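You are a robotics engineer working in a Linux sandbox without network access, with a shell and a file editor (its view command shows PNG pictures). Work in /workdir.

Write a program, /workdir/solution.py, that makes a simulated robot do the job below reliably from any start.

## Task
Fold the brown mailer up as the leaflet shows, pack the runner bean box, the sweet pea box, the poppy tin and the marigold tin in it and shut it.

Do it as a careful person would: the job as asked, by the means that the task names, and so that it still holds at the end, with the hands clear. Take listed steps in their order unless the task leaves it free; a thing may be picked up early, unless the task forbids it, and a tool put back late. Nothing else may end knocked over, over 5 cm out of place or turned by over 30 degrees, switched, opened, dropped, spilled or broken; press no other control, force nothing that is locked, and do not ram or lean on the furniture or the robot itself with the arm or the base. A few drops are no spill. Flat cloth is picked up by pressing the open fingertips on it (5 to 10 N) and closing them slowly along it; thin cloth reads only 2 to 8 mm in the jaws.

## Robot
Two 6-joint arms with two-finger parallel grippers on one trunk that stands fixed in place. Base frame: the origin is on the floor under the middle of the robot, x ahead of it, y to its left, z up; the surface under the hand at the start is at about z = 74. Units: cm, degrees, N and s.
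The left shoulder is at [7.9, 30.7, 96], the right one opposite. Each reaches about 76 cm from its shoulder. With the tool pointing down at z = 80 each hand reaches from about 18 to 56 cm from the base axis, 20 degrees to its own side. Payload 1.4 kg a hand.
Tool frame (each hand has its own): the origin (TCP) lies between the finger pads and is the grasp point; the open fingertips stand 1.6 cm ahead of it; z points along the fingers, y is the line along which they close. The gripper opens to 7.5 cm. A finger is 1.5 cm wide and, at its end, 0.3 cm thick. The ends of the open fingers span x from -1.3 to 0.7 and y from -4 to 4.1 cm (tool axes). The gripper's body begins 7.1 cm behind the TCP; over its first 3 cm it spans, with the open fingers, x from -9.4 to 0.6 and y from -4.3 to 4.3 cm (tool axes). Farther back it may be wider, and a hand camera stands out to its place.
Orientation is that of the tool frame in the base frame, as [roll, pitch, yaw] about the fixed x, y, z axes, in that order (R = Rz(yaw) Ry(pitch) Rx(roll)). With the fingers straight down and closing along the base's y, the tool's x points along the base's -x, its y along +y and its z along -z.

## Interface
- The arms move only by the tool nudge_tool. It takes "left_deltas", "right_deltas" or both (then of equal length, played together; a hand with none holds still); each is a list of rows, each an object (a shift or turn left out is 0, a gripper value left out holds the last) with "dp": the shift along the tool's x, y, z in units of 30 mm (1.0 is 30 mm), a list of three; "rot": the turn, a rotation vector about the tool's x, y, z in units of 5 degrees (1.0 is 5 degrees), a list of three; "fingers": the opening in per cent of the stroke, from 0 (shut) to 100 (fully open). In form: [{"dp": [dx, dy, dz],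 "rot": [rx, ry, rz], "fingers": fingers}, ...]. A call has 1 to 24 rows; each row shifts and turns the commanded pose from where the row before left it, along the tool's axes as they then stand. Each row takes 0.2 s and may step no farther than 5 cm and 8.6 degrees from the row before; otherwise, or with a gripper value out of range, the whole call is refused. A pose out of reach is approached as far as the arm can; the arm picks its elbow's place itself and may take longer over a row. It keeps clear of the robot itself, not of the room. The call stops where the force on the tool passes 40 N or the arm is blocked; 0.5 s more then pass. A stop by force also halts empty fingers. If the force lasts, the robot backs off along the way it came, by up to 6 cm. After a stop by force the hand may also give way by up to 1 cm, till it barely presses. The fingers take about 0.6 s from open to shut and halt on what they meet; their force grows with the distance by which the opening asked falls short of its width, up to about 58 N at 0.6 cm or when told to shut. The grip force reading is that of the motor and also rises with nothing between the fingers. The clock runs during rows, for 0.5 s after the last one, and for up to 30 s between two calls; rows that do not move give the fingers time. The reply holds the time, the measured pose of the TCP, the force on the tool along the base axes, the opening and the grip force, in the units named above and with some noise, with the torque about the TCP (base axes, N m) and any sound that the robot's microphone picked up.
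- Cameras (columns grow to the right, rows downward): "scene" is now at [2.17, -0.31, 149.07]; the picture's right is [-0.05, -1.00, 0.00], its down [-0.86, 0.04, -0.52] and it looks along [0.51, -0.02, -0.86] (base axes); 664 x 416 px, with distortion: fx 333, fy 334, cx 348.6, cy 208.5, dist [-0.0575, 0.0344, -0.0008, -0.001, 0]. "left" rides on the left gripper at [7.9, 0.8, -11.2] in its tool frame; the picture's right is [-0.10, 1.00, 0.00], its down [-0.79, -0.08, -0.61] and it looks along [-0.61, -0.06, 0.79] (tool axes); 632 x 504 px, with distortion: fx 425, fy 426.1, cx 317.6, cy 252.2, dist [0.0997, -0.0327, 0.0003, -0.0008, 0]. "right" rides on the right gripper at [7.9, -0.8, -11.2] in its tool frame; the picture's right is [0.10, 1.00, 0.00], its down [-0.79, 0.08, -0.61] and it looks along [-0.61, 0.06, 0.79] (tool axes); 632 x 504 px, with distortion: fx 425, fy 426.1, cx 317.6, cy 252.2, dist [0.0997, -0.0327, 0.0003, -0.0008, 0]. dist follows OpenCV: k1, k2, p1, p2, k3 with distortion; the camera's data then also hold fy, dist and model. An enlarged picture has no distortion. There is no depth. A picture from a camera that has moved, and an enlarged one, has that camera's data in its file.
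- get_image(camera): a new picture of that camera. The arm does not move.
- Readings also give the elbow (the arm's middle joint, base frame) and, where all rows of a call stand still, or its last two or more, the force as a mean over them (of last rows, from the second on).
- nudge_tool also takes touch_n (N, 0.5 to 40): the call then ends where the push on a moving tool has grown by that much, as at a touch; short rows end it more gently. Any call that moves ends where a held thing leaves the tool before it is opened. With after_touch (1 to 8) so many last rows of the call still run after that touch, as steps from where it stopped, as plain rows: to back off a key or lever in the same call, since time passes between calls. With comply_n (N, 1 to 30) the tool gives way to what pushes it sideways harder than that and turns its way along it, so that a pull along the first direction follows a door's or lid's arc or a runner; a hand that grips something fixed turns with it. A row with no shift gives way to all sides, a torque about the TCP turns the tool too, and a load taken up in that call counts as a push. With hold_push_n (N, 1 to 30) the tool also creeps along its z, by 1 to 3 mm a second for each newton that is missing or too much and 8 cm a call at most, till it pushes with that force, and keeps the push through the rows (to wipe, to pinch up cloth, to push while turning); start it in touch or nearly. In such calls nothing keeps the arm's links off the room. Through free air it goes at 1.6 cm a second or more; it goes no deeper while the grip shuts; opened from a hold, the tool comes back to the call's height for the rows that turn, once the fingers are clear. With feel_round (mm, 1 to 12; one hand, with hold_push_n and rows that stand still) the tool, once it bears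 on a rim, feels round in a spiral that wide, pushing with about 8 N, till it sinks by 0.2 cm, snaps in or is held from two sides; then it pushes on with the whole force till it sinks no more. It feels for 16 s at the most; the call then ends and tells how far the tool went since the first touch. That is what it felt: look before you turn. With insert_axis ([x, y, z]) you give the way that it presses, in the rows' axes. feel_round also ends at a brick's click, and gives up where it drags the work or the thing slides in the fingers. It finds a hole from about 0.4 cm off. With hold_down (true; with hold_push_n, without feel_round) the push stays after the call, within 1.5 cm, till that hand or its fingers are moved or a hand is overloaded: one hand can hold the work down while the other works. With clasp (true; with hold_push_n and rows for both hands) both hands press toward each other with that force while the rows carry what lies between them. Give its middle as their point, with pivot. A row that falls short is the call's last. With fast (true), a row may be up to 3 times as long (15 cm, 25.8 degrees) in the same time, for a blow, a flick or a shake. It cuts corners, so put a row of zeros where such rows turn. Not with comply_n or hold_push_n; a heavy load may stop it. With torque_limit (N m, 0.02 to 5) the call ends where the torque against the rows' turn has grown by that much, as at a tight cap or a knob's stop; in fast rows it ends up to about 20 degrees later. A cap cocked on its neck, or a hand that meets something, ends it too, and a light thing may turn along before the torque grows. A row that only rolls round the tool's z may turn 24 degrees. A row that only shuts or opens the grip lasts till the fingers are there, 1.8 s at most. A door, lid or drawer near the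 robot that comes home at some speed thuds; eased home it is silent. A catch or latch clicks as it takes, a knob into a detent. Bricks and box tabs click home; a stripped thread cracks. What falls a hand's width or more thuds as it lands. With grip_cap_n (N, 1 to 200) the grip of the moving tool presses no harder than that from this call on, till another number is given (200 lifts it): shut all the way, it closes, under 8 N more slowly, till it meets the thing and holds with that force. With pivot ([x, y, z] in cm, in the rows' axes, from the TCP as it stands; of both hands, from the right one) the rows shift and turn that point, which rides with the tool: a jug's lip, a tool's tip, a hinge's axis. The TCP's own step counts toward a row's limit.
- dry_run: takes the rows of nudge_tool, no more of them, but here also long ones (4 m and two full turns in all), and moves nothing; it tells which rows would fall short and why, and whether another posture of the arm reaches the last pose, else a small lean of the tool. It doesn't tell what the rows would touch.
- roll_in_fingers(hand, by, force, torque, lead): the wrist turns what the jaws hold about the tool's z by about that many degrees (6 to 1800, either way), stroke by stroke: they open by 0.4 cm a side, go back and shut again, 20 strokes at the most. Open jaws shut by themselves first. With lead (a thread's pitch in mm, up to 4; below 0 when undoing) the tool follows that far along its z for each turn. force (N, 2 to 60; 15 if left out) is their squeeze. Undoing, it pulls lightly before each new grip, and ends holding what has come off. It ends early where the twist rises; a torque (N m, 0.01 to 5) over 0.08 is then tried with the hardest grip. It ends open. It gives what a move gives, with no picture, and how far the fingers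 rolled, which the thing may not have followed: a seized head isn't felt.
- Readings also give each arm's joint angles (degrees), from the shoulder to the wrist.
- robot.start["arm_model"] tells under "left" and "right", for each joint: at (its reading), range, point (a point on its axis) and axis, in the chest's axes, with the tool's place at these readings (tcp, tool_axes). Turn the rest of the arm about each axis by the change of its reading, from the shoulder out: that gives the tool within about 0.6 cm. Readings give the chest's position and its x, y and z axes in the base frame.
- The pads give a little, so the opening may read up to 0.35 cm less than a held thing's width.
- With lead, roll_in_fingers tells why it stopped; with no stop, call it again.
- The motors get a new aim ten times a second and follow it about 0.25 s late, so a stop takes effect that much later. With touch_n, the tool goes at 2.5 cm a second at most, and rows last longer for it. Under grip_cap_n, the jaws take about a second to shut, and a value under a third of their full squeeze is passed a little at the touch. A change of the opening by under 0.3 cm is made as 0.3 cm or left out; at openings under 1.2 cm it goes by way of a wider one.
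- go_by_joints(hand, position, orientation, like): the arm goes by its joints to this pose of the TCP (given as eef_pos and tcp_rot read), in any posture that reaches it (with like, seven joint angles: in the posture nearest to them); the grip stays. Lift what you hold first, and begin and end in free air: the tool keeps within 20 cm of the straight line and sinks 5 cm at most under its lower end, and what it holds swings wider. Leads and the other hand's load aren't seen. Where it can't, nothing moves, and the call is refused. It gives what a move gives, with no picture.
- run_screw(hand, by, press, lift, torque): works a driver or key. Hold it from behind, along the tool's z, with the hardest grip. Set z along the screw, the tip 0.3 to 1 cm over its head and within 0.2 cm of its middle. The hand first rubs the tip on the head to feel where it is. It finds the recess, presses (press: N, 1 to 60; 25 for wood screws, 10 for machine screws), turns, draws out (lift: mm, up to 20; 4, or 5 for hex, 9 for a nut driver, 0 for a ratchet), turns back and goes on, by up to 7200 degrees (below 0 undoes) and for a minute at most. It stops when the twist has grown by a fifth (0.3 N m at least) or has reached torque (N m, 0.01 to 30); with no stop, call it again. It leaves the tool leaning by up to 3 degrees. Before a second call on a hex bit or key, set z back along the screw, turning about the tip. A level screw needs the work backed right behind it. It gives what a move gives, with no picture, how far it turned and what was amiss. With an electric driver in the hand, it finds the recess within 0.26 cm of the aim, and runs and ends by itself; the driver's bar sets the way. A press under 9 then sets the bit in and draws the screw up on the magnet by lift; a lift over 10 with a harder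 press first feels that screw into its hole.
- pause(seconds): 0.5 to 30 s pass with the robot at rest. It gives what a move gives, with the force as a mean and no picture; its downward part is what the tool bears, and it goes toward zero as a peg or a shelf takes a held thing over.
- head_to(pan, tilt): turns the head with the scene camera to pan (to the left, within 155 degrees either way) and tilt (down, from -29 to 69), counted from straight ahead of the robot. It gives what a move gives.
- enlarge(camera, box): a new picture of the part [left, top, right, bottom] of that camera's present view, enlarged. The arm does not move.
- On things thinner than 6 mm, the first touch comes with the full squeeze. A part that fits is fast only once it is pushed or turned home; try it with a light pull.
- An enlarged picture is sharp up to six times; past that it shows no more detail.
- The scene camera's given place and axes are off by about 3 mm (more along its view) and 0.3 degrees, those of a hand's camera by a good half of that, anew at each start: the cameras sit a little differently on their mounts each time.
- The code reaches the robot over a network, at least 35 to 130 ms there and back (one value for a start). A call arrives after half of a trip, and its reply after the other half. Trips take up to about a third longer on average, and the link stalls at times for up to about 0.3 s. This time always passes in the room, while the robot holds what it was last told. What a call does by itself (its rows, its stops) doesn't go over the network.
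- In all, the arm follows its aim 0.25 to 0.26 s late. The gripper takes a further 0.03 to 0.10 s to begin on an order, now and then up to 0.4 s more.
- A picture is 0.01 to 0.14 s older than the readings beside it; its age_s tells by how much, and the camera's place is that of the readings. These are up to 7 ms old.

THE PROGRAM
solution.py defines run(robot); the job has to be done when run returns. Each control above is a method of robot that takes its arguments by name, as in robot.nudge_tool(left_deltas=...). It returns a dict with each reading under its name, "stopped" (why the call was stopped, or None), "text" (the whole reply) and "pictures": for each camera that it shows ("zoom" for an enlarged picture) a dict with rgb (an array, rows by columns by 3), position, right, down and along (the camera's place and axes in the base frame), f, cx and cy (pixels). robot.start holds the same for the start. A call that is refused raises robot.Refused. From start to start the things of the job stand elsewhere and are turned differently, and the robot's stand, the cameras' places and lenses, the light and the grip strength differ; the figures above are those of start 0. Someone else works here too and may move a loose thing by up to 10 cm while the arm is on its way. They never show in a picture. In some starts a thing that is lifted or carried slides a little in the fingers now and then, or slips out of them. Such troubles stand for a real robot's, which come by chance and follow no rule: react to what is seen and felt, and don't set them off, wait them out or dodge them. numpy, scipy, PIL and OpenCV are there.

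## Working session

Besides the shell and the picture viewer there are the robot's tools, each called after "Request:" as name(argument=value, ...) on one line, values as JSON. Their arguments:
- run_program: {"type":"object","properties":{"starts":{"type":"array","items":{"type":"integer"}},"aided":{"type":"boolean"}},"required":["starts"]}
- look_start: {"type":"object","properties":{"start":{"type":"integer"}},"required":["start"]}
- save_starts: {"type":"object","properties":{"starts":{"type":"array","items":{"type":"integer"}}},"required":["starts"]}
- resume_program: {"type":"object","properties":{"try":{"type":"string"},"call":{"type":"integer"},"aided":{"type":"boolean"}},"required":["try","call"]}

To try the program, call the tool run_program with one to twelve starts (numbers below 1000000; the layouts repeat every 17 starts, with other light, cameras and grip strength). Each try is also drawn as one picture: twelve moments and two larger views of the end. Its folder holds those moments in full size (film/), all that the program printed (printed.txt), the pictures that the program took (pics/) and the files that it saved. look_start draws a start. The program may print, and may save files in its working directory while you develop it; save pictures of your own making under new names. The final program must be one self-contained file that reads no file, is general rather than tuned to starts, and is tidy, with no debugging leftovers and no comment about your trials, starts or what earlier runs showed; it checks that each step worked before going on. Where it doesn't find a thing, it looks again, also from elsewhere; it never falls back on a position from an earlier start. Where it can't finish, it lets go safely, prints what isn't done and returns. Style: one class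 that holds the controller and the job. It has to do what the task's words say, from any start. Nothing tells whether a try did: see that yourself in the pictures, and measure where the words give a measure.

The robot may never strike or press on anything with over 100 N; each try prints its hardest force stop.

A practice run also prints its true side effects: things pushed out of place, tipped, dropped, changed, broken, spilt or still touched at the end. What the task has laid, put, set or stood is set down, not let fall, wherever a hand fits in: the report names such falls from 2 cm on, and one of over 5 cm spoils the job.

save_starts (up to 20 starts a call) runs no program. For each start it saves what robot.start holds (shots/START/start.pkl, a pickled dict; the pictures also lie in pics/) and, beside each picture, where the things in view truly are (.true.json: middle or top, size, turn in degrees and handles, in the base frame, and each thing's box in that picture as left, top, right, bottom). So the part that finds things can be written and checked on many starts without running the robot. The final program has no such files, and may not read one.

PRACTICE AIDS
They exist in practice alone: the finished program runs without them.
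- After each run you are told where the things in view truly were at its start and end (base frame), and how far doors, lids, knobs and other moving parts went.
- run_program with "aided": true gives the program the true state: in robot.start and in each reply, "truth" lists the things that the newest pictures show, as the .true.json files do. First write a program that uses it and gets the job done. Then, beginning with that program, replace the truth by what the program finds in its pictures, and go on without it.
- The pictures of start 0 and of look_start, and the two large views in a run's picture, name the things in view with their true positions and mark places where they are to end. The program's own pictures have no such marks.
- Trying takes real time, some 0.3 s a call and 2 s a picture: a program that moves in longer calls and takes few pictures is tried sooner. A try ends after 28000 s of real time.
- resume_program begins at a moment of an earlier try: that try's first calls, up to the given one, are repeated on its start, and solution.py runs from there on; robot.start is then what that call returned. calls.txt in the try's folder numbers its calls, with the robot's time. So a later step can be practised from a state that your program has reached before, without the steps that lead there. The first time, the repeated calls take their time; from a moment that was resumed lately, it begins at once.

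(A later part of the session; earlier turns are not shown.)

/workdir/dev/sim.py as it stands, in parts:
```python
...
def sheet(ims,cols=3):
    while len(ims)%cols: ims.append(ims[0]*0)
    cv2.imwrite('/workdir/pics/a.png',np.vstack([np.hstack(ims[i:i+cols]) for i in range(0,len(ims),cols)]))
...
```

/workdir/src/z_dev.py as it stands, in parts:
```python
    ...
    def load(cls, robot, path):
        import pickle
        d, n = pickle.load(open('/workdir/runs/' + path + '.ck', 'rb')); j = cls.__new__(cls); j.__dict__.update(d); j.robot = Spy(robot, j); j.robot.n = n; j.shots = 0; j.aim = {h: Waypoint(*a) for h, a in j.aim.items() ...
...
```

```bash
cd /workdir; cat src/c_vision.py src/e_fold.py
```

```text
    # ----- Seeing the flat blank -----

    def scene(self, points=None, margin=3.0):
        """A picture from the head, enlarged round the given points."""
        shift, rotation = self.scene_fix

        def mended(picture):
            position, view = camera_pose(picture)
            return posed(picture, position + shift, rotation @ view)

        if points is None:
            self.overview = self.robot.get_image(camera="scene")["pictures"]["scene"]
            return mended(self.overview)
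        corners = np.reshape(points, (-1, 1, 3)) + margin * np.vstack([np.eye(3), -np.eye(3)])
        pixels = project(mended(self.overview), corners.reshape(-1, 3))
        size = vec(*self.overview["rgb"].shape[1::-1])
        box = np.r_[np.clip(pixels.min(0), 0, size - 40), np.clip(pixels.max(0), 40, size)]
        reply = self.robot.enlarge(camera="scene", box=[int(b) for b in box])
        return mended(reply["pictures"]["zoom"])

    def hand_view(self, hand):
        picture = self.robot.get_image(camera=hand)["pictures"][hand]
        return posed(picture, *self.true_camera(hand, *self.true_pose(hand, self.joints(hand))))

    @staticmethod
    def colours(picture):
        """Masks of the card and of the table, and every pixel's hue without the colour cast."""
        logs = np.log(cv2.GaussianBlur(picture["rgb"].astype(np.float32), (0, 0), 0.8) + 4)
        hue = logs[..., :2] - logs[..., 1:]
        some, centre = hue[::4, ::4].reshape(-1, 2), TABLE_HUE
        for radius in (0.12, 0.09, 0.06, 0.05):
            near = np.linalg.norm(some - centre, axis=1) < radius
            if near.sum() > 100:
                centre = some[near].mean(0)
        hue = hue - 0.8 * (centre - TABLE_HUE)
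        table = np.linalg.norm(hue - TABLE_HUE, axis=2) < 0.11
        card = np.all((hue > (0.06, 0.14)) & (hue < (0.33, 0.5)), axis=2)
        return card, table, hue

    def match_blank(self, picture, origin, axes, reach, turns, scale):
        """The blank's pose, near the given one, that best fits the picture's colours."""
        card, table, _ = self.colours(picture)
        half, span = int(30 * scale), int((30 + reach) * scale)
        middle = vec(0, 7, 0)
        grid = np.arange(-span, span + 1) / scale
        plane = np.dstack([*np.meshgrid(grid, grid), np.full((len(grid),) * 2, CARD)])
        seen = sample(card * 1.0 - table, project(picture, origin + (plane + middle) @ axes.T))
        found = []
        for angle in turns:
            shape = np.zeros((2 * half + 1,) * 2, np.uint8)
            corners = (OUTLINE - middle[:2]) @ turn(Z, angle)[:2, :2].T * scale + half
            cv2.fillPoly(shape, [np.round(corners * 8).astype(np.int32)], 1, shift=3)
            pattern = 2.0 * shape - cv2.dilate(shape, np.ones((int(4 * scale) + 1,) * 2, np.uint8))
            fit = cv2.matchTemplate(seen, pattern.astype(np.float32), cv2.TM_CCORR)
            _, score, _, place = cv2.minMaxLoc(fit)
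            found.append((score, angle, (vec(*place) - (span - half)) / scale))
        _, angle, shift = max(found, key=lambda f: f[0])
        turned = axes @ turn(Z, angle)
        return origin + axes @ (middle + np.r_[shift, 0]) - turned @ middle, turned

    @staticmethod
    def find_edges(picture, layers, points, normals, reach):
        """Look across each expected edge for the step from card to table."""
        red, card, table = layers
        pixels = project(picture, points)
        tangent = project(picture, points + 0.05 * np.cross(Z, normals)) - pixels
        across = tangent[:, ::-1] * (1, -1) / (np.linalg.norm(tangent, axis=1)[:, None] + 1e-9)
        outward = project(picture, points + 0.05 * normals) - pixels
        across *= np.sign(np.sum(across * outward, axis=1))[:, None]
        steps = np.arange(-reach - 6, reach + 6.01, 0.5)
        lines = (pixels[:, None] + steps[:, None] * across[:, None]).transpose(2, 0, 1)[::-1]
        level = map_coordinates(red, lines, order=1, mode="nearest")
        on_card, on_table = (map_coordinates(mask, lines, order=0) for mask in (card, table))
        drop = np.pad(level[:, :-2] - level[:, 2:], ((0, 0), (1, 1)))
        k = np.arange(12, len(steps) - 12)
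        score = drop[:, k] * (on_card[:, k - 5] & on_card[:, k - 9]
                              & (on_table[:, k + 5] | on_table[:, k + 8] | on_table[:, k + 12]))
        best, each = k[score.argmax(1)], np.arange(len(points))
        a, b, c = (drop[each, best + n] for n in (-1, 0, 1))
        offset = steps[best] + np.clip(0.25 * (a - c) / np.minimum(a - 2 * b + c, -1e-6), -0.5, 0.5)
        good = (score.max(1) > 6) & in_view(picture, pixels, 6)
        return good, pixels + offset[:, None] * across, across

    def fit_view(self, picture, origin, axes):
        """The camera's pose if the blank lies at the given one, and that pose's weight matrix."""
        card, table, _ = self.colours(picture)
        layers = cv2.GaussianBlur(picture["rgb"][..., 0].astype(np.float32), (0, 0), 0.7), card, table
        rough, rough_axes = self.match_blank(picture, origin, axes, 4, range(-8, 9, 2), 3)
        position, view = camera_pose(picture)
        position = origin + axes @ rough_axes.T @ (position - rough)
        view = axes @ rough_axes.T @ view
        points, normals = map(np.vstack, zip(*[along_edges(p) for p in [OUTLINE] + SLOTS]))
        points, normals = origin + CARD * Z + points @ axes[:, :2].T, normals @ axes[:, :2].T

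        def camera(x):
            return posed(picture, position + x[:3], turn(x[3:]) @ view)

        x = np.zeros(6)
        for reach in (25, 14, 7, 3, 2):
            good, edges, across = self.find_edges(camera(x), layers, points, normals, reach)
            if good.sum() < 60:
                return None
            fit = least_squares(
                lambda x: np.r_[np.sum((project(camera(x), points[good]) - edges[good])
                                       * across[good], axis=1), 0.1 * x],
                x, loss="cauchy", f_scale=max(reach / 5, 0.5))
            x = fit.x
        if np.mean(np.abs(fit.fun[:-6]) < 1) < 0.85:
            return None
        return camera_pose(camera(x)), fit.jac.T @ fit.jac

    def find_blank(self):
        """Locate the flat blank from the head; its known size also trues that camera."""
        for _ in range(3):
            origin, axes = self.match_blank(self.scene(), vec(36, 0, TABLE), np.eye(3), 32,
                                            range(0, 360, 6), 1)
            picture = self.scene(origin + OUTLINE @ axes[:, :2].T, 2)
            origin, axes = self.match_blank(picture, origin, axes, 3, range(-6, 7), 3)
            fitted = self.fit_view(picture, origin, axes)
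            if fitted is None:
                continue
            (position, view), _ = fitted
            given, given_view = camera_pose(picture)
            twist = turn(Z, turn_of(given_view @ view.T)[2])
            self.axes = twist @ axes
            self.origin = np.r_[(given + twist @ (origin - position))[:2], TABLE]
            if not self.scene_fix[0].any():
                self.scene_fix = (position - given)[2] * Z, twist @ view @ given_view.T
            return
        raise Unfinished("the flat mailer was not found")

    # ----- Calibrating the arms on the blank -----

    def is_free(self, hand, tip, axes, guess=None, floor=TABLE + 4):
        """Joint angles if the pose is in easy reach and clear of the table and the robot's stand."""
        tcp = tip - axes @ TIP
        camera, heel = tcp + axes @ (9, 0, -11), tcp + axes @ (-9, 0, -7)
        if min(camera[2], heel[2]) < floor + 2 or min(camera[0], heel[0]) < 23:
            return None
        angles, margin = self.inverse(hand, tcp, axes, guess)
        return angles if margin > 7 else None

    def calibration_poses(self, hand, count):
        """Varied poses from which the hand's camera sees much of the blank's outline."""
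        rng = np.random.default_rng(0)
        outline = self.origin + along_edges(OUTLINE, 1.0)[0] @ self.axes[:, :2].T
        poses = []
        for _ in range(3000):
            tip = vec(rng.uniform(30, 46), -SIDE[hand] * rng.uniform(-4, 26), rng.uniform(81, 87))
            axes = turn(np.r_[rng.uniform(-38, 38, 2), 0]) @ turn(Z, rng.uniform(-90, 90)) @ DOWN
            camera = posed(self.lens[hand], *self.true_camera(hand, tip - axes @ TIP, axes))
            pixels = project(camera, outline)
            pixels = pixels[in_view(camera, pixels, 10) & (pixels[:, 1] < 300)]
            if len(pixels) > 55 and np.sqrt(np.linalg.eigvalsh(np.cov(pixels.T))[0]) > 55:
                angles = self.is_free(hand, tip, axes)
                if angles is not None and np.all(np.abs(angles[3:] - (15, 90, 0)) < (60, 55, 85)):
                    poses.append((angles, tip, axes))
            if len(poses) == 60:
                break
        chosen = poses[:1]
        while len(chosen) < min(count, len(poses)):
            chosen.append(max(poses, key=lambda p: min(np.linalg.norm(p[0] - c[0]) for c in chosen)))
        return [pose[1:] for pose in sorted(chosen, key=lambda p: p[0][5])]

    def fit_errors(self, hand, views):
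        """Fit the arm's errors to views (joint angles, camera pose, weight). Gives the worst miss."""
        terms = []
        for angles, (position, view), weight in views:
            lever = np.eye(6)
            lever[:3, 3:] = np.radians(np.cross(np.eye(3), 16 * view[:, 2]).T)
            spread = lever @ np.linalg.inv(weight) @ lever.T + np.diag([0.05] * 3 + [0.1] * 3) ** 2
            terms.append((angles, self.gravity_torques(hand, angles), position, view, lever,
                          np.linalg.inv(np.linalg.cholesky(spread))))

        def misses(errors):
            out = [(errors - ERROR_MEAN) / ERROR_SPREAD]
            for angles, torques, position, view, lever, whiten in terms:
                pose = self.true_pose(hand, angles, errors, torques)
                at, axes = self.true_camera(hand, *pose, errors)
                spin = np.degrees(cv2.Rodrigues(axes @ view.T)[0].ravel())
                out.append(whiten @ lever @ np.r_[at - position, spin])
            return np.concatenate(out)

        fit = least_squares(misses, self.errors[hand], x_scale=10 * ERROR_SPREAD, max_nfev=8)
        self.errors[hand] = fit.x
        self.aim[hand] = Waypoint(*self.tip(hand, self.command[hand]))
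        return np.linalg.norm(fit.fun[len(ERROR_MEAN):].reshape(-1, 6), axis=1)

    def calibrate(self, hand, count=8):
        views = []
        for tip, axes in self.calibration_poses(hand, count):
            self.move({hand: [(tip, axes, 0), (tip, axes)]})
            fitted = self.fit_view(self.hand_view(hand), self.origin, self.axes)
            if fitted:
                views.append((self.joints(hand), *fitted))
        self.park(hand)
        misses = self.fit_errors(hand, views)
        self.log("calibrated", hand, len(views), misses.max().round(1))

    # ----- Folding -----

    def tool(self, toward_u, toward_v, camera_side=(0, -1)):
        """Tool axes with the fingers down, but tilted by these angles toward +u and +v."""
        slope = np.tan(np.radians([toward_u, toward_v]))
        return self.axes @ frame(np.r_[slope, -1], vec(*camera_side, 0))

    def on(self, panel, u, v, angles, axes=None, opening=None, press=0.0, shove=0.0, off=0.4):
        """A waypoint on a panel's outer face, at the place that is (u, v) in the flat blank.

        The panel is pressed the way that it folds, and shoved toward its crease.
        """
        rotation, shift = folded({**self.angles, **angles})[panel]
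        push = rotation @ np.r_[-shove * vec(*PANELS[panel].way), press]
        return Waypoint(self.at(*(rotation @ vec(u, v, -off) + shift)), axes, opening, self.axes @ push)

    @staticmethod
    def by_pad(point, outward):
        """The same waypoint for the pad of one open finger: the one on the outward side."""
        across = point.axes[:, 1] * np.sign(point.axes[:, 1] @ outward)
        return point._replace(tip=point.tip - across * point.opening / 2)

    def pinning(self, u, v, axes, force):
        """Waypoints that come down on flat card and pin it to the table."""
        return [(self.at(u, v, 1.6), axes, 0), (self.at(u, v, 0.5), axes, 0, -force * Z)]

    def raise_walls(self):
        """With the lid to one side: crease the front and back walls so that they stay up."""
        rear, fore = HANDS if self.axes[1, 1] > 0 else HANDS[::-1]
        near = -np.sign(self.axes[0, 0])
        u, outward = 3 * near, -self.axes[:, 1]

        def lean(angle):
            return self.tool(0, angle, (near, 0))

        def swung(angle, radius):
            return self.at(u, 5.65 - radius * cos(angle), radius * sin(angle))

        def edge(angle, radius=17.1, lift=0.0, shove=0.0):
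            push = self.axes @ turn(X, -angle) @ vec(0, shove, lift)
            return self.by_pad(Waypoint(swung(angle, radius), lean(8), 7.5, push), outward)

        # The floor swings up about the back crease, by the friction of a pad on the front edge.
        self.go({rear: [(self.at(u, 7.5, 8), lean(-50), 0)] + self.pinning(u, 7.5, lean(-50), 12),
                 fore: [edge(25, 20), edge(5, 18.3), edge(0, 18, -3)]})
        self.go({fore: [edge(0, 17.1, -3, 7)]}, step=1)
        self.go({fore: [edge(a, 17.1, 2.5, 7) for a in (5, 12, 22, 32, 45, 58, 70, 80)]}, step=2)
        self.go({fore: [edge(68, shove=5), edge(55, shove=4), edge(45), edge(36, 18.8),
                        edge(26, 25)]}, step=2.5)
        self.st("rocked")
        # It comes down again with the front wall on a finger, which then folds that wall over.
        self.go({fore: [(self.at(u, -15, 10), lean(8), 0), (self.at(u, -15, 3), lean(54)),
                        (self.at(u, -13, 1), None), (self.at(u, -9.3, 0.7), None)],
                 rear: [(self.at(u, 7.5, 0.5), None), (self.at(u, 7, 3), lean(-34)),
                        (self.at(u, 2.5, 5), None)]})
        self.go({rear: [(swung(a, 5.4), None) for a in (42, 22, 7)]
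                 + [(self.at(u, 0, 0.5), None, 0, -18 * Z)]}, step=1)
        self.go({fore: [self.on("front", u, -10.15, {"front": a}, lean(54 + a / 12), press=6.5)
                        for a in (15, 30, 50, 70, 90, 110, 125, 138)]}, step=1.5)
        self.go({fore: [self.on("front", u, -10.15, {"front": 139}, press=9, shove=5)]})
        self.st("front over", fore)
        # The folded front wall pins the mailer while the other hand goes round behind the lid.
        self.go({rear: [(self.at(u, 0.3, 0.5), None), (self.at(u, 4, 6), None),
                        (self.at(u, 14, 17), None), (self.at(u, 27, 17), None),
                        (self.at(u, 27, 8), lean(-50)), (self.at(u, 25, 2.5), lean(-56)),
                        (self.at(u, 15, 2.2), None)]})
        self.go({rear: [(self.at(u, 11, 2.6), None)]
                 + [self.on("back", u, 11.4, {"back": a}, press=min(a / 20, 5.5))
                    for a in (50, 75, 100, 120, 132, 142)]}, step=2)
        self.st("back over", rear)
        self.go({fore: [self.on("front", u, -10.15, {"front": 148}, press=14, shove=6)],
                 rear: [self.on("back", u, 11.4, {"back": 146}, press=8)]}, step=1)
        self.st("pressed", rear, fore)
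        for _ in range(2):
            self.robot.pause(seconds=22)
        self.go({rear: [self.on("back", u, 11.4, {"back": a}, off=0.5) for a in (135, 110, 85, 55)]
                 + [(self.at(u, 17, 5), lean(-50))]}, step=1.5)
        self.st("back free", rear)
        self.go({fore: [self.on("front", u, -10.15, {"front": a}, lean(54 + a / 12), off=0.5)
                        for a in (135, 110, 80, 55)] + [(self.at(u, -14, 6), lean(40))]}, step=2)
        self.st("walls")


    def easy(self, hand, tip, axes, guess=None):
        """Joint angles if the arm reaches this pose with ease and clear of the robot's stand."""
        tcp = tip - axes @ TIP
        camera = tcp + axes @ (9, 0, -12)
        if camera[2] < TABLE + 3 or (camera[0] < 20 and camera[2] < 95):
            return None
        angles, margin = self.inverse(hand, tcp, axes, guess)
        return angles if margin > 7 and angles[2] > 45 else None

    def carry_plans(self, origin, yaw):
        """Ways to take the mailer by its front wall toward a pose; the farthest going first."""
        spin = wrap(yaw - turn_of(self.axes)[2])
        wall, _ = folded(self.angles)["front"]
        plans = []
        for hand, u, side, lean in product(HANDS, (-6, -3, 3, 6), (1, -1), (-25, 0, 25)):
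            if (self.chain[hand]["point"][0] - self.origin) @ self.axes[:, 1] > -5:
                continue
            axes = self.axes @ wall @ turn(Z, lean) @ frame(Y, side * X)
            tip = self.on("front", u, -8.6, {}, off=0).tip
            way, angles = [], self.easy(hand, tip - 3 * axes[:, 2], axes)
            for part in np.linspace(0, 1, 9):
                swing = turn(Z, part * spin)
                pose = (self.origin + part * (origin - self.origin) + swing @ (tip - self.origin),
                        swing @ axes)
                if angles is None or (angles := self.easy(hand, *pose, angles)) is None:
                    break
                way.append(Waypoint(*pose))
            across = (way[0].tip[1] * SIDE[hand] if way else 0)
            plans.append((len(way) - 0.02 * (abs(u) + abs(lean) / 5 + across), hand, way))
        return sorted(plans, key=lambda plan: -plan[0])

    def carry(self, origin, yaw):
        _, hand, way = self.carry_plans(origin, yaw)[0]
        first, last = way[0], way[-1]
        self.log("carry", hand, len(way))
        self.go({hand: self.way_to(hand, first.tip - 7 * first.axes[:, 2], first.axes, 4) + [first]})
        self.go({hand: [(None, None, 0)]}, grip_cap_n=20)
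        self.go({hand: [(point.tip + 0.4 * Z, point.axes) for point in way] + [last]}, step=2, swing=5)
        self.go({hand: [(None, None, 3), (None, None, 3), (last.tip - 7 * last.axes[:, 2], None)]},
                grip_cap_n=200)
        self.park(hand)

    def pin_floor(self, hand, u, force=16):
        """Reach into the mailer and pin its floor."""
        axes = self.tool(-30 * SIDE[hand], 27)
        self.go({hand: self.way_to(hand, self.at(u, -0.7, 1.6) - 10 * axes[:, 2], axes, 0)
                 + self.pinning(u, -0.7, axes, force)})

    def unpin(self, hand):
        tip, axes = self.aim[hand][:2]
        self.go({hand: [(tip, axes), (tip - 12 * axes[:, 2], axes)]})

    def fold_ears(self, hand):
        """Bend both ears of one side well past square, so that they stay turned in."""
        side = SIDE[hand]
        # The ear's angle, and how far the hand leans out and toward the robot there.
        leans = {"back": ([0, 60, 90, 145], [50, 45, 40, 25], [0, 15, 28, 38]),
                 "front": ([0, 60, 90, 145], [15, 30, 35, 38], [32, 20, 10, 0])}
        for ear, v, most in (("back", 7.8, 157), ("front", -7.8, 144)):
            name, (stages, out, back) = f"{hand} {ear} ear", leans[ear]

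            def behind(angle, press=0.0, u=13.8):
                axes = self.tool(-side * np.interp(angle, stages, out), np.interp(angle, stages, back))
                return self.on(name, side * u, v, {name: angle}, axes, 0, press)

            first = behind(-22, u=19) if ear == "back" else behind(-25)
            self.go({hand: self.way_to(hand, first.tip + 8 * Z, first.axes, 0) + [first, behind(-25)]})
            self.go({hand: [behind(a, min(a / 10, 2.3)) for a in (0, 25, 50, 75, 100, 120, 140, most)]}, step=1.5)
            self.robot.pause(seconds=12)
            self.st(name, hand)
            self.go({hand: [behind(a) for a in (135, 115, 95, 65)]}, step=1)
            self.go({hand: [(self.at(side * 16, np.sign(v) * 3, 7), None)]})
            self.st("free")

    def square_walls(self, hand):
        """Nudge the back and front walls upright, from where folding the ears has left them."""
        side = SIDE[hand]

        def back(angle, press=0.0, u=8.3):
            return self.on("back", side * u, 9.4, {"back": angle}, self.tool(-62 * side, -6), 0, press, off=0.9)

        def front(angle, press=0.0):
            return self.on("front", side * 4, -9.6, {"front": angle}, self.tool(-25 * side, 25, (side, -1)), 0, press)

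        self.go({hand: self.way_to(hand, self.at(side * 19, 3, 7), back(0).axes, 0) + [back(50, u=16), back(50)]})
        self.go({hand: [back(70), back(92, 3.5)]}, step=1)
        self.st("back square", hand)
        self.go({hand: [back(90), back(70)]}, step=0.5)
        self.go({hand: [back(65, u=16), (self.at(side * 17, -4, 9), front(0).axes), (front(45).tip + 7 * Z, None),
                        front(45)]})
        self.go({hand: [front(70), front(91, 2)]}, step=1)
        self.st("front square", hand)
        self.go({hand: [front(70)]}, step=0.6)
        self.go({hand: [(front(55).tip + 8 * Z, None)]})
        self.st("square")

    def on_inner(self, hand, outer, bend, u, *more, **named):
        """A waypoint on a side's inner wall, with the outer wall up and the two bent so far."""
        angles = {f"{hand} outer": outer, f"{hand} top": bend / 2, f"{hand} inner": bend / 2}
        return self.on(f"{hand} inner", SIDE[hand] * u, 0, angles, *more, **named)

    def curl_side(self, hand):
        """Bend the end of a side's flat strip up, by the friction of a pad on its edge."""
        side = SIDE[hand]
        axes = self.tool(-12 * side, 3)

        def edge(bend, u=22.1, lift=0.0, shove=0.0):
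            return self.by_pad(self.on_inner(hand, 0, bend, u, axes, 3.6, lift, shove, off=0.14),
                               side * self.axes[:, 0])

        self.go({hand: self.way_to(hand, *edge(60, 27)[:3]) + [edge(12, 23.6), edge(0, 23.2, -3)]})
        self.go({hand: [edge(0, 22.1, -2, 8)]}, step=1)
        self.go({hand: [edge(b, 22, 2.5, n) for b, n in ((12, 8), (25, 8), (40, 7), (55, 6), (68, 5))]}, step=1.5)
        self.st("lifted", hand)
        self.go({hand: [edge(55, 22, 0, 2), edge(40), edge(28, 22.7), edge(25, 25)]}, step=1.5)
        self.st("let go", hand)

    def roll_side(self, hand):
        side = SIDE[hand]
        inward = -side * self.axes[:, 0]

        def behind(outer, bend, lean, opening, press=0.0, u=19.8, off=0.2):
            return self.by_pad(self.on_inner(hand, outer, bend, u, self.tool(-side * lean, 22),
                                             opening, press, off=off), inward)

        low = self.tool(-side * 48, 10)
        self.go({hand: [(self.at(side * 25, 0, 6), None), (self.at(side * 25, 0, 6), low, 0),
                        (self.at(side * 23, 0, 0.9), low), (self.at(side * 20.3, 0, 0.9), low)]})
        self.go({hand: [behind(0, 35, 48, 0, 1), behind(15, 35, 45, 1.5, 2), behind(40, 35, 38, 5, 2),
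                        behind(65, 35, 33, 7.5, 2), behind(90, 35, 30, 7.5, 2)]}, step=0.8)
        self.st("up", hand)
        self.go({hand: [behind(90, 60, 30, 7.5, 4), behind(90, 90, 22, 7.5, 3.5, 20.3),
                        behind(90, 115, 14, 7, 3.5, 20.6)]}, step=1)
        self.st("over", hand)
        upright = self.tool(0, 22)
        for gap, w, down in ((4.6, 2.8, 2), (3.2, 1.6, 4), (2.3, 1.1, 4)):
            self.go({hand: [(self.at(side * (10.2 - gap / 2), 0, w), upright, gap, 2 * inward - down * Z)]}, step=0.6)
            self.st("gap %.1f" % gap, hand)
        pinch = Waypoint(self.at(side * 9.6, 0, 1.2), upright, 0, 2 * inward)
        self.go({hand: [pinch, pinch]}, step=0.3)
        self.st("pinched %.2f" % self.gap(hand), hand)
        self.clicks = 0
        self.go({hand: [pinch, pinch]}, grip_cap_n=10)
        for down in (9, 14, 19, 24):
            self.go({hand: [pinch._replace(push=pinch.push - down * Z)]})
            self.st("down %d clicks %d" % (down, self.clicks), hand)
            if self.clicks >= 2:
                break
        self.go({hand: [pinch, pinch._replace(opening=3), pinch._replace(opening=3)]}, grip_cap_n=200)
        self.go({hand: [(self.at(side * 9.5, -3, 10), None)]})
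        self.st("rolled")
```

```bash
cd /workdir; cat src/g_lid.py src/z_dev.py dev/b.sh dev/x1.py dev/e30.py dev/lib.py dev/sim.py dev/sheet.py
```

```text
    # ----- Shutting -----

    def astride(self, hand, panel, u, v, angles, lean, opening, back=0.0):
        """A waypoint with a finger on each face of the flap or a wing, from its outer corner."""
        rotation, _ = folded({**self.angles, **angles})[panel]
        axes = self.axes @ rotation @ turn(Z, -SIDE[hand] * lean) @ frame(-Y, SIDE[hand] * X)
        point = self.on(panel, SIDE[hand] * u, v, angles, axes, opening, off=0)
        return point._replace(tip=point.tip - back * axes[:, 2])

    def crease_flap(self):
        """One hand holds a side wall while the other bends the tuck flap in."""
        def flap(lid, angle, opening=0, back=0.0):
            return self.astride("right", "flap", 2.5, 24.3, {"lid": lid, "flap": angle}, 38, opening, back)

        lid, angle = self.angles["lid"], self.angles["flap"]
        axes = self.tool(0, 25)
        wall = self.at(-9.75, -1, 3)
        self.go({"left": self.way_to("left", wall - 8 * axes[:, 2], axes, 3.5) + [(wall, axes)],
                 "right": self.way_to("right", *flap(lid, angle, 5, 8)[:3]) + [flap(lid, angle, 5)]})
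        self.go({"left": [(None, None, 0)], "right": [(None, None, 0)]})
        self.st("gripped", *HANDS)
        self.go({"right": [flap(-a / 8, a) for a in range(16, 97, 16)]}, swing=6)
        self.st("twisted", *HANDS)
        self.snap("twisted", (0, 3, 12), 16)
        self.robot.pause(seconds=8)
        self.go({"right": [flap(-4, 75), flap(0, 55), flap(0, 52, 3), flap(0, 52, 3, 8)],
                 "left": [(None, None, 0)] * 2 + [(None, None, 3.5), (wall - 8 * axes[:, 2], axes)]}, swing=6)
        self.st("flap free")

    def crease_wings(self):
        """Both hands bend the wings in together, so that the mailer stays where it is."""
        def wing(hand, angle, opening=0, back=0.0):
            return self.astride(hand, f"{hand} wing", 11.7, 17.5, {f"{hand} wing": angle}, 70, opening, back)

        self.go({hand: self.way_to(hand, *wing(hand, 0, 5, 7)[:3]) + [wing(hand, 0, 5), wing(hand, 0)]
                 for hand in HANDS})
        self.st("wings gripped", *HANDS)
        for hand in HANDS:
            self.go({hand: [wing(hand, angle) for angle in range(15, 121, 15)]}, swing=7.6)
            self.st("twisted", *HANDS)
            self.robot.pause(seconds=10)
            self.go({hand: [wing(hand, angle) for angle in (105, 90, 75, 62)]}, swing=7.6)
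        self.go({hand: [wing(hand, 62, 3), wing(hand, 62, 3, 5)] for hand in HANDS})
        self.st("wings free")

        def pinch(*stages):
            ways = {hand: [] for hand in HANDS}
            for hand, (u, opening, push) in product(HANDS, stages):
                point = self.astride(hand, "lid", u, 17, {}, 68, opening)
                ahead = self.axes @ folded(self.angles)["lid"][0][:, 2]
                ways[hand].append(point._replace(tip=point.tip + max(opening / 2 - 0.6, 0.2) * ahead,
                                                 push=-push * SIDE[hand] * self.axes[:, 0]))
            return ways

        self.go(pinch((17, 4.1, 0), (12, 4.1, 0)))
        self.go(pinch((10.2, 4.1, 2), (9, 4, 3)), step=0.8)
        self.st("wings square", *HANDS)
        self.go(pinch((7.5, 3.6, 4), (5.8, 2.8, 2)), step=0.8)
        self.st("wings over", *HANDS)
        self.go(pinch((5.6, 1.1, 0), (5.6, 1.1, 0)), step=0.8)
        self.st("wings pinched", *HANDS)
        self.snap("pinched", (0, 3, 12), 16)
        self.robot.pause(seconds=12)
        self.go(pinch((5.6, 3.2, 0), (9, 3.2, 0), (15, 3.2, 0)), step=1.5)
        self.st("wings done")

    def tuck(self):
        """One hand stands behind the back wall; the other swings the lid down by its flap."""
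        ahead = self.axes[:, 1]

        def flap(lid, angle, press=0.0, opening=5.5, off=0.25):
            axes = self.tool(18, 30, (-1, 0))
            return self.by_pad(self.on("flap", 0, 25.9, {"lid": lid, "flap": angle}, axes, opening, press, off=off), -ahead)

        def top(lid, press, opening=7):
            axes = self.tool(18, 8, (-1, 0))
            return self.by_pad(self.on("lid", 0, 19.5, {"lid": lid}, axes, opening, press, off=0.3), ahead)

        def stop(push=0.0, u=0.5, v=6.7):
            return Waypoint(self.at(u, v, 2.5), self.tool(-58, -7), 0, -push * ahead)

        lid, angle = self.angles["lid"], self.angles["flap"]
        self.go({"right": self.way_to("right", stop(u=15, v=6).tip + 6 * Z, stop().axes, 0) + [stop(u=10, v=7.7), stop(v=7.7), stop()],
                 "left": self.way_to("left", *flap(lid, angle, off=4)[:3]) + [flap(lid, angle, off=1)]})
        self.st("ready", *HANDS)
        for lid, angle, press, push in ((10, 62, 2, 0), (30, 72, 2.5, 0), (46, 80, 3.5, 1), (53, 98, 6, 3),
                                        (57, 114, 7, 5), (68, 112, 7, 5)):
            self.go({"left": [flap(lid, angle, press)], "right": [stop(push)]}, step=1.2)
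            self.st("lid %d %d" % (lid, angle), *HANDS)
        self.snap("tucked", (0, 0, 6), 13)
        self.go({"left": [flap(68, 110, 7, 3.3)]}, step=1)
        self.st("closed", *HANDS)
        self.go({"left": [top(71, 2, 4.5), top(73, 2)], "right": [stop()]}, step=1)
        self.st("taken", *HANDS)
        for force in (3, 8, 14, 20):
            self.go({"left": [top(90, force)]}, step=1)
            self.st("press %d" % force, "left")
        self.go({"left": [top(90, 0), top(50, 0)], "right": [stop(v=7.7), stop(u=10, v=7.7)]}, step=1.5)
        self.st("free")
    # ----- development only -----
    calls = 0
    clicks = 0
    astray = False
    shots = 0
    truth = None
    def log(self, *a): print('[%.0f]' % self.reply['time'], *a, flush=True)
    def trace(self, deltas):
        self.note(self.reply)
        extra=[l[:110] for l in self.reply['text'].split('\n') if not l.startswith(('time','left_','right_','chest','head','left joints','right joints')) and 'as much as was asked' not in l and 'stops so far' not in l]
        if extra: self.log('!!', extra)
    def note(self, r):
        if self.truth is None: self.truth = {}
        for t in r.get('truth', []): self.truth[t['name'].replace('brown mailer ', '')] = dict(t, when=self.robot.n)
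    def true_angles(self):
        return {''.join(w[0] for w in k.split()): round(t['now']) for k, t in self.truth.items() if 'now' in t and abs(t['now']) > 1.5 and t['when'] >= self.robot.n - 1}
    def show(self, tag, *hands):
        m = self.truth.get('brown mailer', {})
        self.log(tag, *['%s uvw %s lag %s' % (h[0], (self.axes.T @ (self.tip(h)[0] - self.origin)).round(1), (self.axes.T @ self.lag(h)).round(1)) for h in hands], str(self.true_angles()).replace("'", ''), self.where())
    angles = {}
    def st(self, tag, *hands):
        self.log(tag,str(self.true_angles()).replace("'",'').replace(': ',':').replace(', ',' '),*['%s(%.1f %.1f %.1f) F(%.0f %.0f %.0f)'%(h[0],*(self.axes.T@(self.tip(h)[0]-self.origin)),*(self.axes.T@self.reply[h+'_ft_force'])) for h in hands],self.where())
    def sync(self):
        m=self.truth['brown mailer']; self.origin=vec(*m['centre'][:2],TABLE); self.axes=turn(Z,m['yaw']); self.angles=self.truth_angles()
    def truth_angles(self):
        N={'front wall':'front','back wall':'back','tuck flap':'flap'}
        return {N.get(k,k).replace('lid wing','wing').replace('wall top','top').replace(' wall',''):t['now'] for k,t in self.truth.items() if 'now' in t}
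    def where(self):
        m = self.truth['brown mailer']; d = self.axes.T @ (m['centre'] - self.origin)
        return 'box %.1f %.1f %.1f/%.0f%s' % (*d, wrap(m['yaw'] - turn_of(self.axes)[2]), ' tilt %s' % m['tilt'] if m['tilt'] else '')
    def snap(self, name, where=(0, 3, 3), r=16):
        if isinstance(where, str):
            p = self.hand_view(where)
        else:
            p = self.scene([self.at(*where)], r)
        self.shots += 1; cv2.imwrite('s%02d_%s.png' % (self.shots, name), p['rgb'][:, :, ::-1]); return p
    def save(self, name):
        import pickle, os
        d = {k: v for k, v in self.__dict__.items() if k != 'robot'}; d['aim'] = {h: tuple(a) for h, a in self.aim.items()}
        pickle.dump((d, self.robot.n), open(name + '.ck', 'wb')); self.log('CHECKPOINT', name, os.path.basename(os.getcwd()), 'call', self.robot.n)
    @classmethod
    def load(cls, robot, path):
        import pickle
        d, n = pickle.load(open('/workdir/runs/' + path + '.ck', 'rb')); j = cls.__new__(cls); j.__dict__.update(d); j.robot = Spy(robot, j); j.robot.n = n; j.shots = 0; j.aim = {h: Waypoint(*a) for h, a in j.aim.items()}; return j
    @classmethod
    def fresh(cls, robot):
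        j = cls(robot); j.robot = Spy(robot, j); j.note(robot.start); return j

class Spy:
    def __init__(s, r, j): s.r = r; s.n = 0; s.j = j; s.start = r.start; s.Refused = r.Refused
    def __getattr__(s, k):
        def f(**kw):
            out = getattr(s.r, k)(**kw); s.n += 1; s.j.note(out); return out
        return f
np.set_printoptions(precision=2, suppress=True, linewidth=220)
#!/bin/bash
cd /workdir; cat src/[a-y]_*.py src/z_dev.py "$@" > solution.py; python3 -m py_compile solution.py
def boot(robot):
    j=MailerJob.fresh(robot); j.robot.head_to(pan=0,tilt=62); j.move({h:[(None,None,0)] for h in HANDS}); j.park(); j.find_blank()
    for h in HANDS: j.calibrate(h)
    j.scene(); j.save('cal'); return j
def sync(j):
    m=j.truth['brown mailer']; j.origin=vec(*m['centre'][:2],TABLE); j.axes=turn(Z,m['yaw'])
def lean(toward,deg,x): return frame(-Z*cos(deg)+toward*sin(deg),x)
def pad(p,R,out,opening):
    y=R[:,1]*np.sign(R[:,1]@out); return (p-y*opening/2,R,opening)
def margins(j,hand,way):
    return [round(j.inverse(hand,w[0]-w[1]@TIP,w[1])[1]) for w in way]
def mk(j):
    def go(w,**k):
        if not j.move(w,**k): raise Unfinished('stopped')
    return go
def uvw(j,h): return j.axes.T@(j.tip(h)[0]-j.origin)
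def st(j,tag,*hands):
    j.log(tag,str(j.true_angles()).replace("'",''),*['%s(%.1f %.1f %.1f) F(%.0f %.0f %.0f)'%(h[0],*uvw(j,h),*(j.axes.T@j.reply[h+'_ft_force'])) for h in hands],j.where())
def arc(H,D,a,r,R=None,o=None,Fn=0,Fr=0,off=0,up=Z):
    d=D*cos(a)+up*sin(a); n=-D*sin(a)+up*cos(a)
    return (H+r*d-off*n,R,o,Fn*n-Fr*d)
def run(robot):
    import pickle
    j=boot(robot); D=[]
    D.append(('over',j.scene()))
    T=dict(j.truth)
    for k in ('runner bean box','sweet pea box','poppy tin','marigold tin'):
        if k not in T: j.log('missing',k); continue
        t=T[k]; c=vec(*t['centre']); D.append((k,j.scene([c],8)))
        h='left' if c[1]>0 else 'right'; d=unit((c-j.chain[h]['point'][0])*(1,1,0)); r=np.linalg.norm((c-j.chain[h]['point'][0])[:2])
        L=np.interp(r,(45,60),(25,50)); R=frame(d*sin(L)-Z*cos(L),-d)
        j.move({h:j.way_to(h,c-7*R[:,2]+2*Z,R,7.5)}); D.append((k,j.hand_view(h))); j.park(h)
        t2=j.truth[k]
        if np.linalg.norm(c-t2['centre'])>.3: j.log('moved',k,c,t2['centre'])
    pickle.dump((D,T,j.truth,j.origin,j.axes),open('items.pkl','wb'))
    j.log(j.where())
"""offline access to the src chunks"""
import glob,pickle,sys
src=''.join(open(f).read() for f in sorted(glob.glob('/workdir/src/[a-y]_*.py')))+open('/workdir/src/z_dev.py').read()+open('/workdir/dev/x1.py').read()
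exec(compile(src,'all','exec'))
class Fake:
    class Refused(Exception): pass
    def __init__(s,start): s.start=start
def start(n): return pickle.load(open(f'/workdir/shots/{n}/start.pkl','rb'))
def ck(path): return MailerJob.load(Fake(None),path)
"""offline clearance checker"""
exec(open('/workdir/dev/lib.py').read())
from scipy.spatial import cKDTree, ConvexHull
def finger_pts(g):
    P=[]
    for z in np.arange(1.6,-7.1,-.4):
        x0=np.interp(-z,[-1.6,1,4,5,8],[-.8,-3,-6,-8.8,-8.8]); t=np.interp(-z,[-1.6,1,3,5,8],[.27,.85,1.5,2.4,2.4])
        for x in np.linspace(x0,.6,int((.6-x0)/.5)+2):
            for y in (0,t):
                P+= [(x,g/2+y,z),(x,-g/2-y,z)]
    return np.array(P)
def boxpts(lo,hi,d=.7):
    A=[np.linspace(a,b,int((b-a)/d)+2) for a,b in zip(lo,hi)]; G=np.stack(np.meshgrid(*A),-1).reshape(-1,3)
    return G[np.any((G==lo)|(G==hi),axis=1)]
BODY=np.vstack([boxpts(vec(-9.4,-4.3,-9.5),vec(.6,4.3,-7.1)),[(-4.4+2.9*cos(a),2.9*sin(a),z) for a in range(0,360,20) for z in np.arange(-17,-9,.8)],boxpts(vec(-9,-1.6,-11.5),vec(-7,1.6,-9))])
CAM=np.vstack([boxpts(vec(7.1,-2,-13.9),vec(10.3,2,-10.7)),boxpts(vec(-1.5,-.6,-13),vec(7.5,.6,-12))])
def capsule(a,b,r):
    d=unit(b-a); e=unit(np.cross(d,vec(.3,.5,.8))); f=np.cross(d,e)
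    return np.array([a+(b-a)*t+r*(e*cos(k)+f*sin(k)) for t in np.linspace(0,1,int(np.linalg.norm(b-a)/1.5)+2) for k in range(0,360,30)])
def hand_parts(j,h,w,g,guess=None):
    tcp=w[0]-w[1]@TIP; q,m=j.inverse(h,tcp,w[1],guess); _,_,pts,ax=j.forward(h,q)
    W=tcp+w[1]@vec(-4.4,0,-16.6); a5=ax[4]*np.sign(ax[4]@(W-pts[3]))
    parts={'finger':tcp+finger_pts(g)@w[1].T,'body':tcp+BODY@w[1].T,'cam':tcp+CAM@w[1].T,
      'wrist':np.vstack([capsule(W+a5*3,W+a5*9,3.3),capsule(pts[3],W,3.3)]),'fore':capsule(pts[2],pts[3],4)}
    return parts,q,m
def panel_dist(j,angles,P):
    out={}; L=(P-j.origin)@j.axes
    for n,(R,t) in folded(angles).items():
        p=(L-t)@R; C=PANELS[n].corners; a=C; b=np.roll(C,-1,0); e=b-a
        rel=p[:,None,:2]-a; s=np.clip((rel*e).sum(-1)/(e*e).sum(-1),0,1); d=np.linalg.norm(rel-s[...,None]*e,axis=-1).min(1)
        ins=(e[:,0]*rel[...,1]-e[:,1]*rel[...,0]>=0).all(1); d[ins]=0
        dist=np.hypot(d,p[:,2]).min()-.14
        near=ins&(np.abs(p[:,2])<3)
        if dist<.2 and near.any() and p[near,2].min()<0<p[near,2].max(): dist=-min(-p[near,2].min(),p[near,2].max())-.14
        out[n]=dist
    return out
def short(n): return ''.join(w[0] for w in n.split()) if ' ' in n else n
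def check(j,ways,angles,tag='',lim=1.0,quiet=False):
    """ways: {hand:(tip,R,gap)}"""
    msg=[]; allp={}
    for h,w in ways.items():
        parts,q,m=hand_parts(j,h,w,w[2] or 0); allp[h]=np.vstack(list(parts.values()))
        s='%s q%s m%.0f'%(h[0],q.round().astype(int),m)
        for k,P in parts.items():
            s+=''.join(' %s/%s %.1f'%(k,short(n),d) for n,d in panel_dist(j,angles,P).items() if d<lim)
            if k!='finger' and P[:,2].min()<TABLE+lim: s+=' %s/table %.1f'%(k,P[:,2].min()-TABLE)
            dp=np.hypot(np.maximum(P[:,0]-15.4,0),np.maximum(np.abs(P[:,2]-89)-1.5,0)).min()
            if dp<2.5: s+=' %s/plate %.1f'%(k,dp)
        msg.append(s)
    if len(allp)==2: msg.append('hands %.1f'%cKDTree(allp['left']).query(allp['right'])[0].min())
    if not quiet: print(tag,' | '.join(msg))
def draw(j,ways,angles,eye=(-1,-.6,.6),s=11,size=520):
    a=-unit(vec(*eye)); r=unit(np.cross(a,Z+1e-3*X)); d=np.cross(a,r); c=j.at(0,0,8); items=[]
    im=np.full((size,size,3),255,np.uint8); px=lambda P:(np.c_[(P-c)@r,(P-c)@d]*s+size/2).astype(np.int32)
    for n,(R,t) in folded(angles).items():
        P=j.origin+(PANELS[n].corners@R[:,:2].T+t)@j.axes.T; sh=.55+.45*abs((j.axes@R[:,2])@unit(vec(-.4,.3,.8)))
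        items.append(((P.mean(0)-c)@a+(50 if P[:,2].max()<74.5 else 0),px(P),(int(110*sh),int(170*sh),int(215*sh))))
    for h,w in ways.items():
        parts,q,m=hand_parts(j,h,w,w[2] or 0); y=(parts['finger']-w[0])@w[1][:,1]; n=len(y)
        for P in (parts['finger'][0::2],parts['finger'][1::2],parts['body'][:len(boxpts(vec(-9.4,-4.3,-9.5),vec(.6,4.3,-7.1)))],parts['body'][-200:],parts['cam'][:120],parts['cam'][-60:],parts['wrist'],parts['fore']):
            items.append(((P.mean(0)-c)@a,cv2.convexHull(px(P))[:,0],(150,110,110) if h=='left' else (110,150,110)))
    for _,p,col in sorted(items,key=lambda i:-i[0]):
        o=im.copy(); cv2.fillPoly(o,[p],col); im=cv2.addWeighted(o,.8,im,.2,0); cv2.polylines(im,[p],True,(0,0,0),1)
    return im
def sheet(ims,cols=3):
    while len(ims)%cols: ims.append(ims[0]*0)
    cv2.imwrite('/workdir/pics/a.png',np.vstack([np.hstack(ims[i:i+cols]) for i in range(0,len(ims),cols)]))
def job(x,y,yaw):
    j=MailerJob(Fake(start(0))); j.origin=vec(x,y,TABLE); j.axes=turn(Z,yaw); return j
def audit(j,fn,ignore=(),lim=.6,skip=()):
    """run fn with moves only checked: prints worst clearance per go call"""
    import types,inspect
    class R:
        def __getattr__(s,k): return lambda **kw: j.reply
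    j.robot=R(); j.st=lambda *a,**k:None; j.snap=j.st; j.log=j.st; j.save=j.st
    Q={}; seen={}
    def move(ways,step=4.0,swing=8.0,**o):
        line=[f.lineno for f in inspect.stack() if f.function not in('move','go')][0]
        rows=j.rows_through(ways,max(step,2.5),swing); worst={}
        def note(k,v,i):
            if k not in worst or v<worst[k][0]: worst[k]=(v,i)
        n=len(next(iter(rows.values())))
        for i in range(n):
            P={}
            for h in HANDS:
                if h in rows:
                    r=rows[h][i]; j.aim[h]=r if r.opening is not None else r._replace(opening=j.aim[h].opening)
                    (tcp,ax),q=j.order_for(h,r.tip,r.axes,np.zeros(3),Q.get(h,vec(0,40,90,30,90,0))); Q[h]=q; j.command[h]=(tcp,ax)
                r=j.aim[h]; ax=j.command[h][1]
                parts,q,m=hand_parts(j,h,(r.tip,ax),r.opening or 0,Q.get(h)); P[h]=np.vstack(list(parts.values()))
                if h not in rows: continue
                if m<5: note(h[0]+' margin',m,i)
                if q[2]<45: note(h[0]+' elbow',q[2],i)
                for k,p in parts.items():
                    for nme,d in panel_dist(j,j.angles,p).items():
                        if d<lim and not(k=='finger' and any(g in nme for g in ignore)) and not any(g in nme for g in skip): note('%s %s/%s'%(h[0],k,short(nme)),d,i)
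                    if p[:,2].min()<TABLE+(lim if k!='finger' else -.2): note('%s %s/table'%(h[0],k),p[:,2].min()-TABLE,i)
                    dp=np.hypot(np.maximum(p[:,0]-15.4,0),np.maximum(np.abs(p[:,2]-89)-1.5,0)).min()
                    if dp<2: note('%s %s/plate'%(h[0],k),dp,i)
            d=cKDTree(P['left']).query(P['right'],distance_upper_bound=4)[0].min()
            if d<2.5: note('hands',d,i)
        worst={k:v for k,v in worst.items() if v[0]<seen.get(k,99)-.3}; seen.update({k:v[0] for k,v in worst.items()})
        if worst: print('  >',src.split('\n')[line-1].strip()[:45],'|',', '.join('%s %.1f@%d/%d'%(k,v,i+1,n) for k,(v,i) in worst.items()))
        return True
    j.move=move; j.joints=lambda h,pose=None: j.inverse(h,*(pose or j.command[h]),Q.get(h))[0]
    for h in HANDS:
        if j.aim[h].opening is None: j.aim[h]=j.aim[h]._replace(opening=0)
    fn()
import sys,glob,os
from PIL import Image,ImageDraw
run=sorted(glob.glob('/workdir/runs/*'))[-1] if sys.argv[1]=='last' else glob.glob('/workdir/runs/%s_*'%sys.argv[1])[0]
pat=sys.argv[2] if len(sys.argv)>2 else 's[0-9]*.png'
cols=int(sys.argv[3]) if len(sys.argv)>3 else 3
w=int(sys.argv[4]) if len(sys.argv)>4 else 560
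fs=sorted(sum([glob.glob(run+'/'+p) for p in pat.split(',')],[]))
ims=[Image.open(f).convert('RGB') for f in fs]
ims=[i.resize((w,int(i.size[1]*w/i.size[0])),Image.LANCZOS) for i in ims]
h=max(i.size[1] for i in ims); rows=(len(ims)+cols-1)//cols
W=Image.new('RGB',(w*cols,h*rows))
for k,(f,i) in enumerate(zip(fs,ims)):
    d=ImageDraw.Draw(i); d.rectangle([0,0,170,12],fill='black'); d.text((2,0),os.path.basename(f),fill='yellow'); W.paste(i,(w*(k%cols),h*(k//cols)))
W.save('/workdir/pics/sheet.png'); print(run,len(fs),W.size)
```

```bash
cd /workdir; cat > /tmp/a.py <<'E'
exec(open('/workdir/dev/sim.py').read())
ims=[]
for s in (0,1,4,6,7,11,13,14,15):
    D,T,T2,o,ax=pickle.load(open(f'runs/056_start{s}/items.pkl','rb'))
    ims.append(D[0][1]['rgb'][:,:,::-1].copy())
    print(s,[(k,np.round(T[k]['centre'],1),T[k]['yaw']) for k in T if k.endswith(('box','tin'))])
sheet(ims,3)
print(T.keys())
print([ (k,v) for k,v in T.items() if 'leaf' in k or 'table' in k or 'tin' in k])
E
python3 /tmp/a.py
```

```text
0 [('runner bean box', array([48.2, 15.4, 75. ]), -145.0), ('sweet pea box', array([37.2, 35.2, 74.9]), -101.0), ('poppy tin', array([ 38.3, -37.8,  74.8]), -77.0), ('marigold tin', array([ 47.8, -45.8,  74.8]), -144.0)]
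1 [('runner bean box', array([57.6, 47.5, 75. ]), 133.0), ('sweet pea box', array([44. , 52.1, 74.9]), -102.0), ('poppy tin', array([ 45.6, -21.2,  74.8]), 118.0), ('marigold tin', array([ 64.3, -13.4,  74.8]), -31.0)]
4 [('runner bean box', array([48. , 46.3, 75. ]), -160.0), ('sweet pea box', array([28.2, 48.2, 74.9]), -8.0), ('poppy tin', array([ 57.1, -27.7,  74.8]), -115.0), ('marigold tin', array([ 37.2, -20.2,  74.8]), -13.0)]
6 [('runner bean box', array([61.3, 25.4, 75. ]), -72.0), ('sweet pea box', array([38.4, 27. , 74.9]), -17.0), ('poppy tin', array([ 58.5, -40.3,  74.8]), -125.0), ('marigold tin', array([ 50.7, -28.8,  74.8]), -82.0)]
7 [('runner bean box', array([40.8, 14.5, 75. ]), 20.0), ('sweet pea box', array([44.5, 27.7, 74.9]), 178.0), ('poppy tin', array([ 39. , -46.4,  74.8]), 137.0), ('marigold tin', array([ 35. , -33.7,  74.8]), -121.0)]
11 [('sweet pea box', array([40.6, 11.4, 74.9]), 163.0), ('poppy tin', array([ 64.3, -47.7,  74.8]), 128.0), ('marigold tin', array([ 50.9, -40. ,  74.8]), -94.0), ('runner bean box', array([73.7, 17.8, 75. ]), -89.0)]
13 [('runner bean box', array([42.6, 44.3, 75. ]), -136.0), ('sweet pea box', array([31.2, 42.4, 74.9]), -174.0), ('poppy tin', array([ 41.3, -24.1,  74.8]), -62.0), ('marigold tin', array([ 23.2, -31.4,  74.8]), -159.0)]
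14 [('runner bean box', array([59.2,  8.7, 75. ]), -46.0), ('sweet pea box', array([47.4, 26.3, 74.9]), 68.0), ('poppy tin', array([ 43.5, -49.5,  74.8]), 111.0), ('marigold tin', array([ 37. , -38.8,  74.8]), -14.0)]
15 [('runner bean box', array([34.6, 54.4, 75. ]), -53.0), ('sweet pea box', array([27.8, 43.8, 74.9]), 92.0), ('poppy tin', array([ 30.3, -23.5,  74.8]), -115.0), ('marigold tin', array([ 57.7, -15.3,  74.8]), 98.0)]
dict_keys(['brown mailer', 'runner bean box', 'inside', 'sweet pea box', 'poppy tin', 'marigold tin', 'right inner wall', 'left back ear', 'right wall top', 'left lid wing', 'right back ear', 'right outer wall', 'left inner wall', 'left wall top', 'left outer wall', 'right lid wing', 'right front ear', 'lid', 'back wall', 'front wall', 'left front ear', 'tuck flap'])
[('poppy tin', {'name': 'poppy tin', 'centre': [30.3, -23.5, 74.8], 'size': [6.2, 4.2, 1.7], 'yaw': -115.0, 'tilt': 0, 'foot_top_z': [74.0, 75.7], 'when': 43}), ('marigold tin', {'name': 'marigold tin', 'centre': [57.7, -15.3, 74.8], 'size': [6.2, 4.2, 1.7], 'yaw': 98.0, 'tilt': 0, 'foot_top_z': [74.0, 75.7], 'when': 43})]
```

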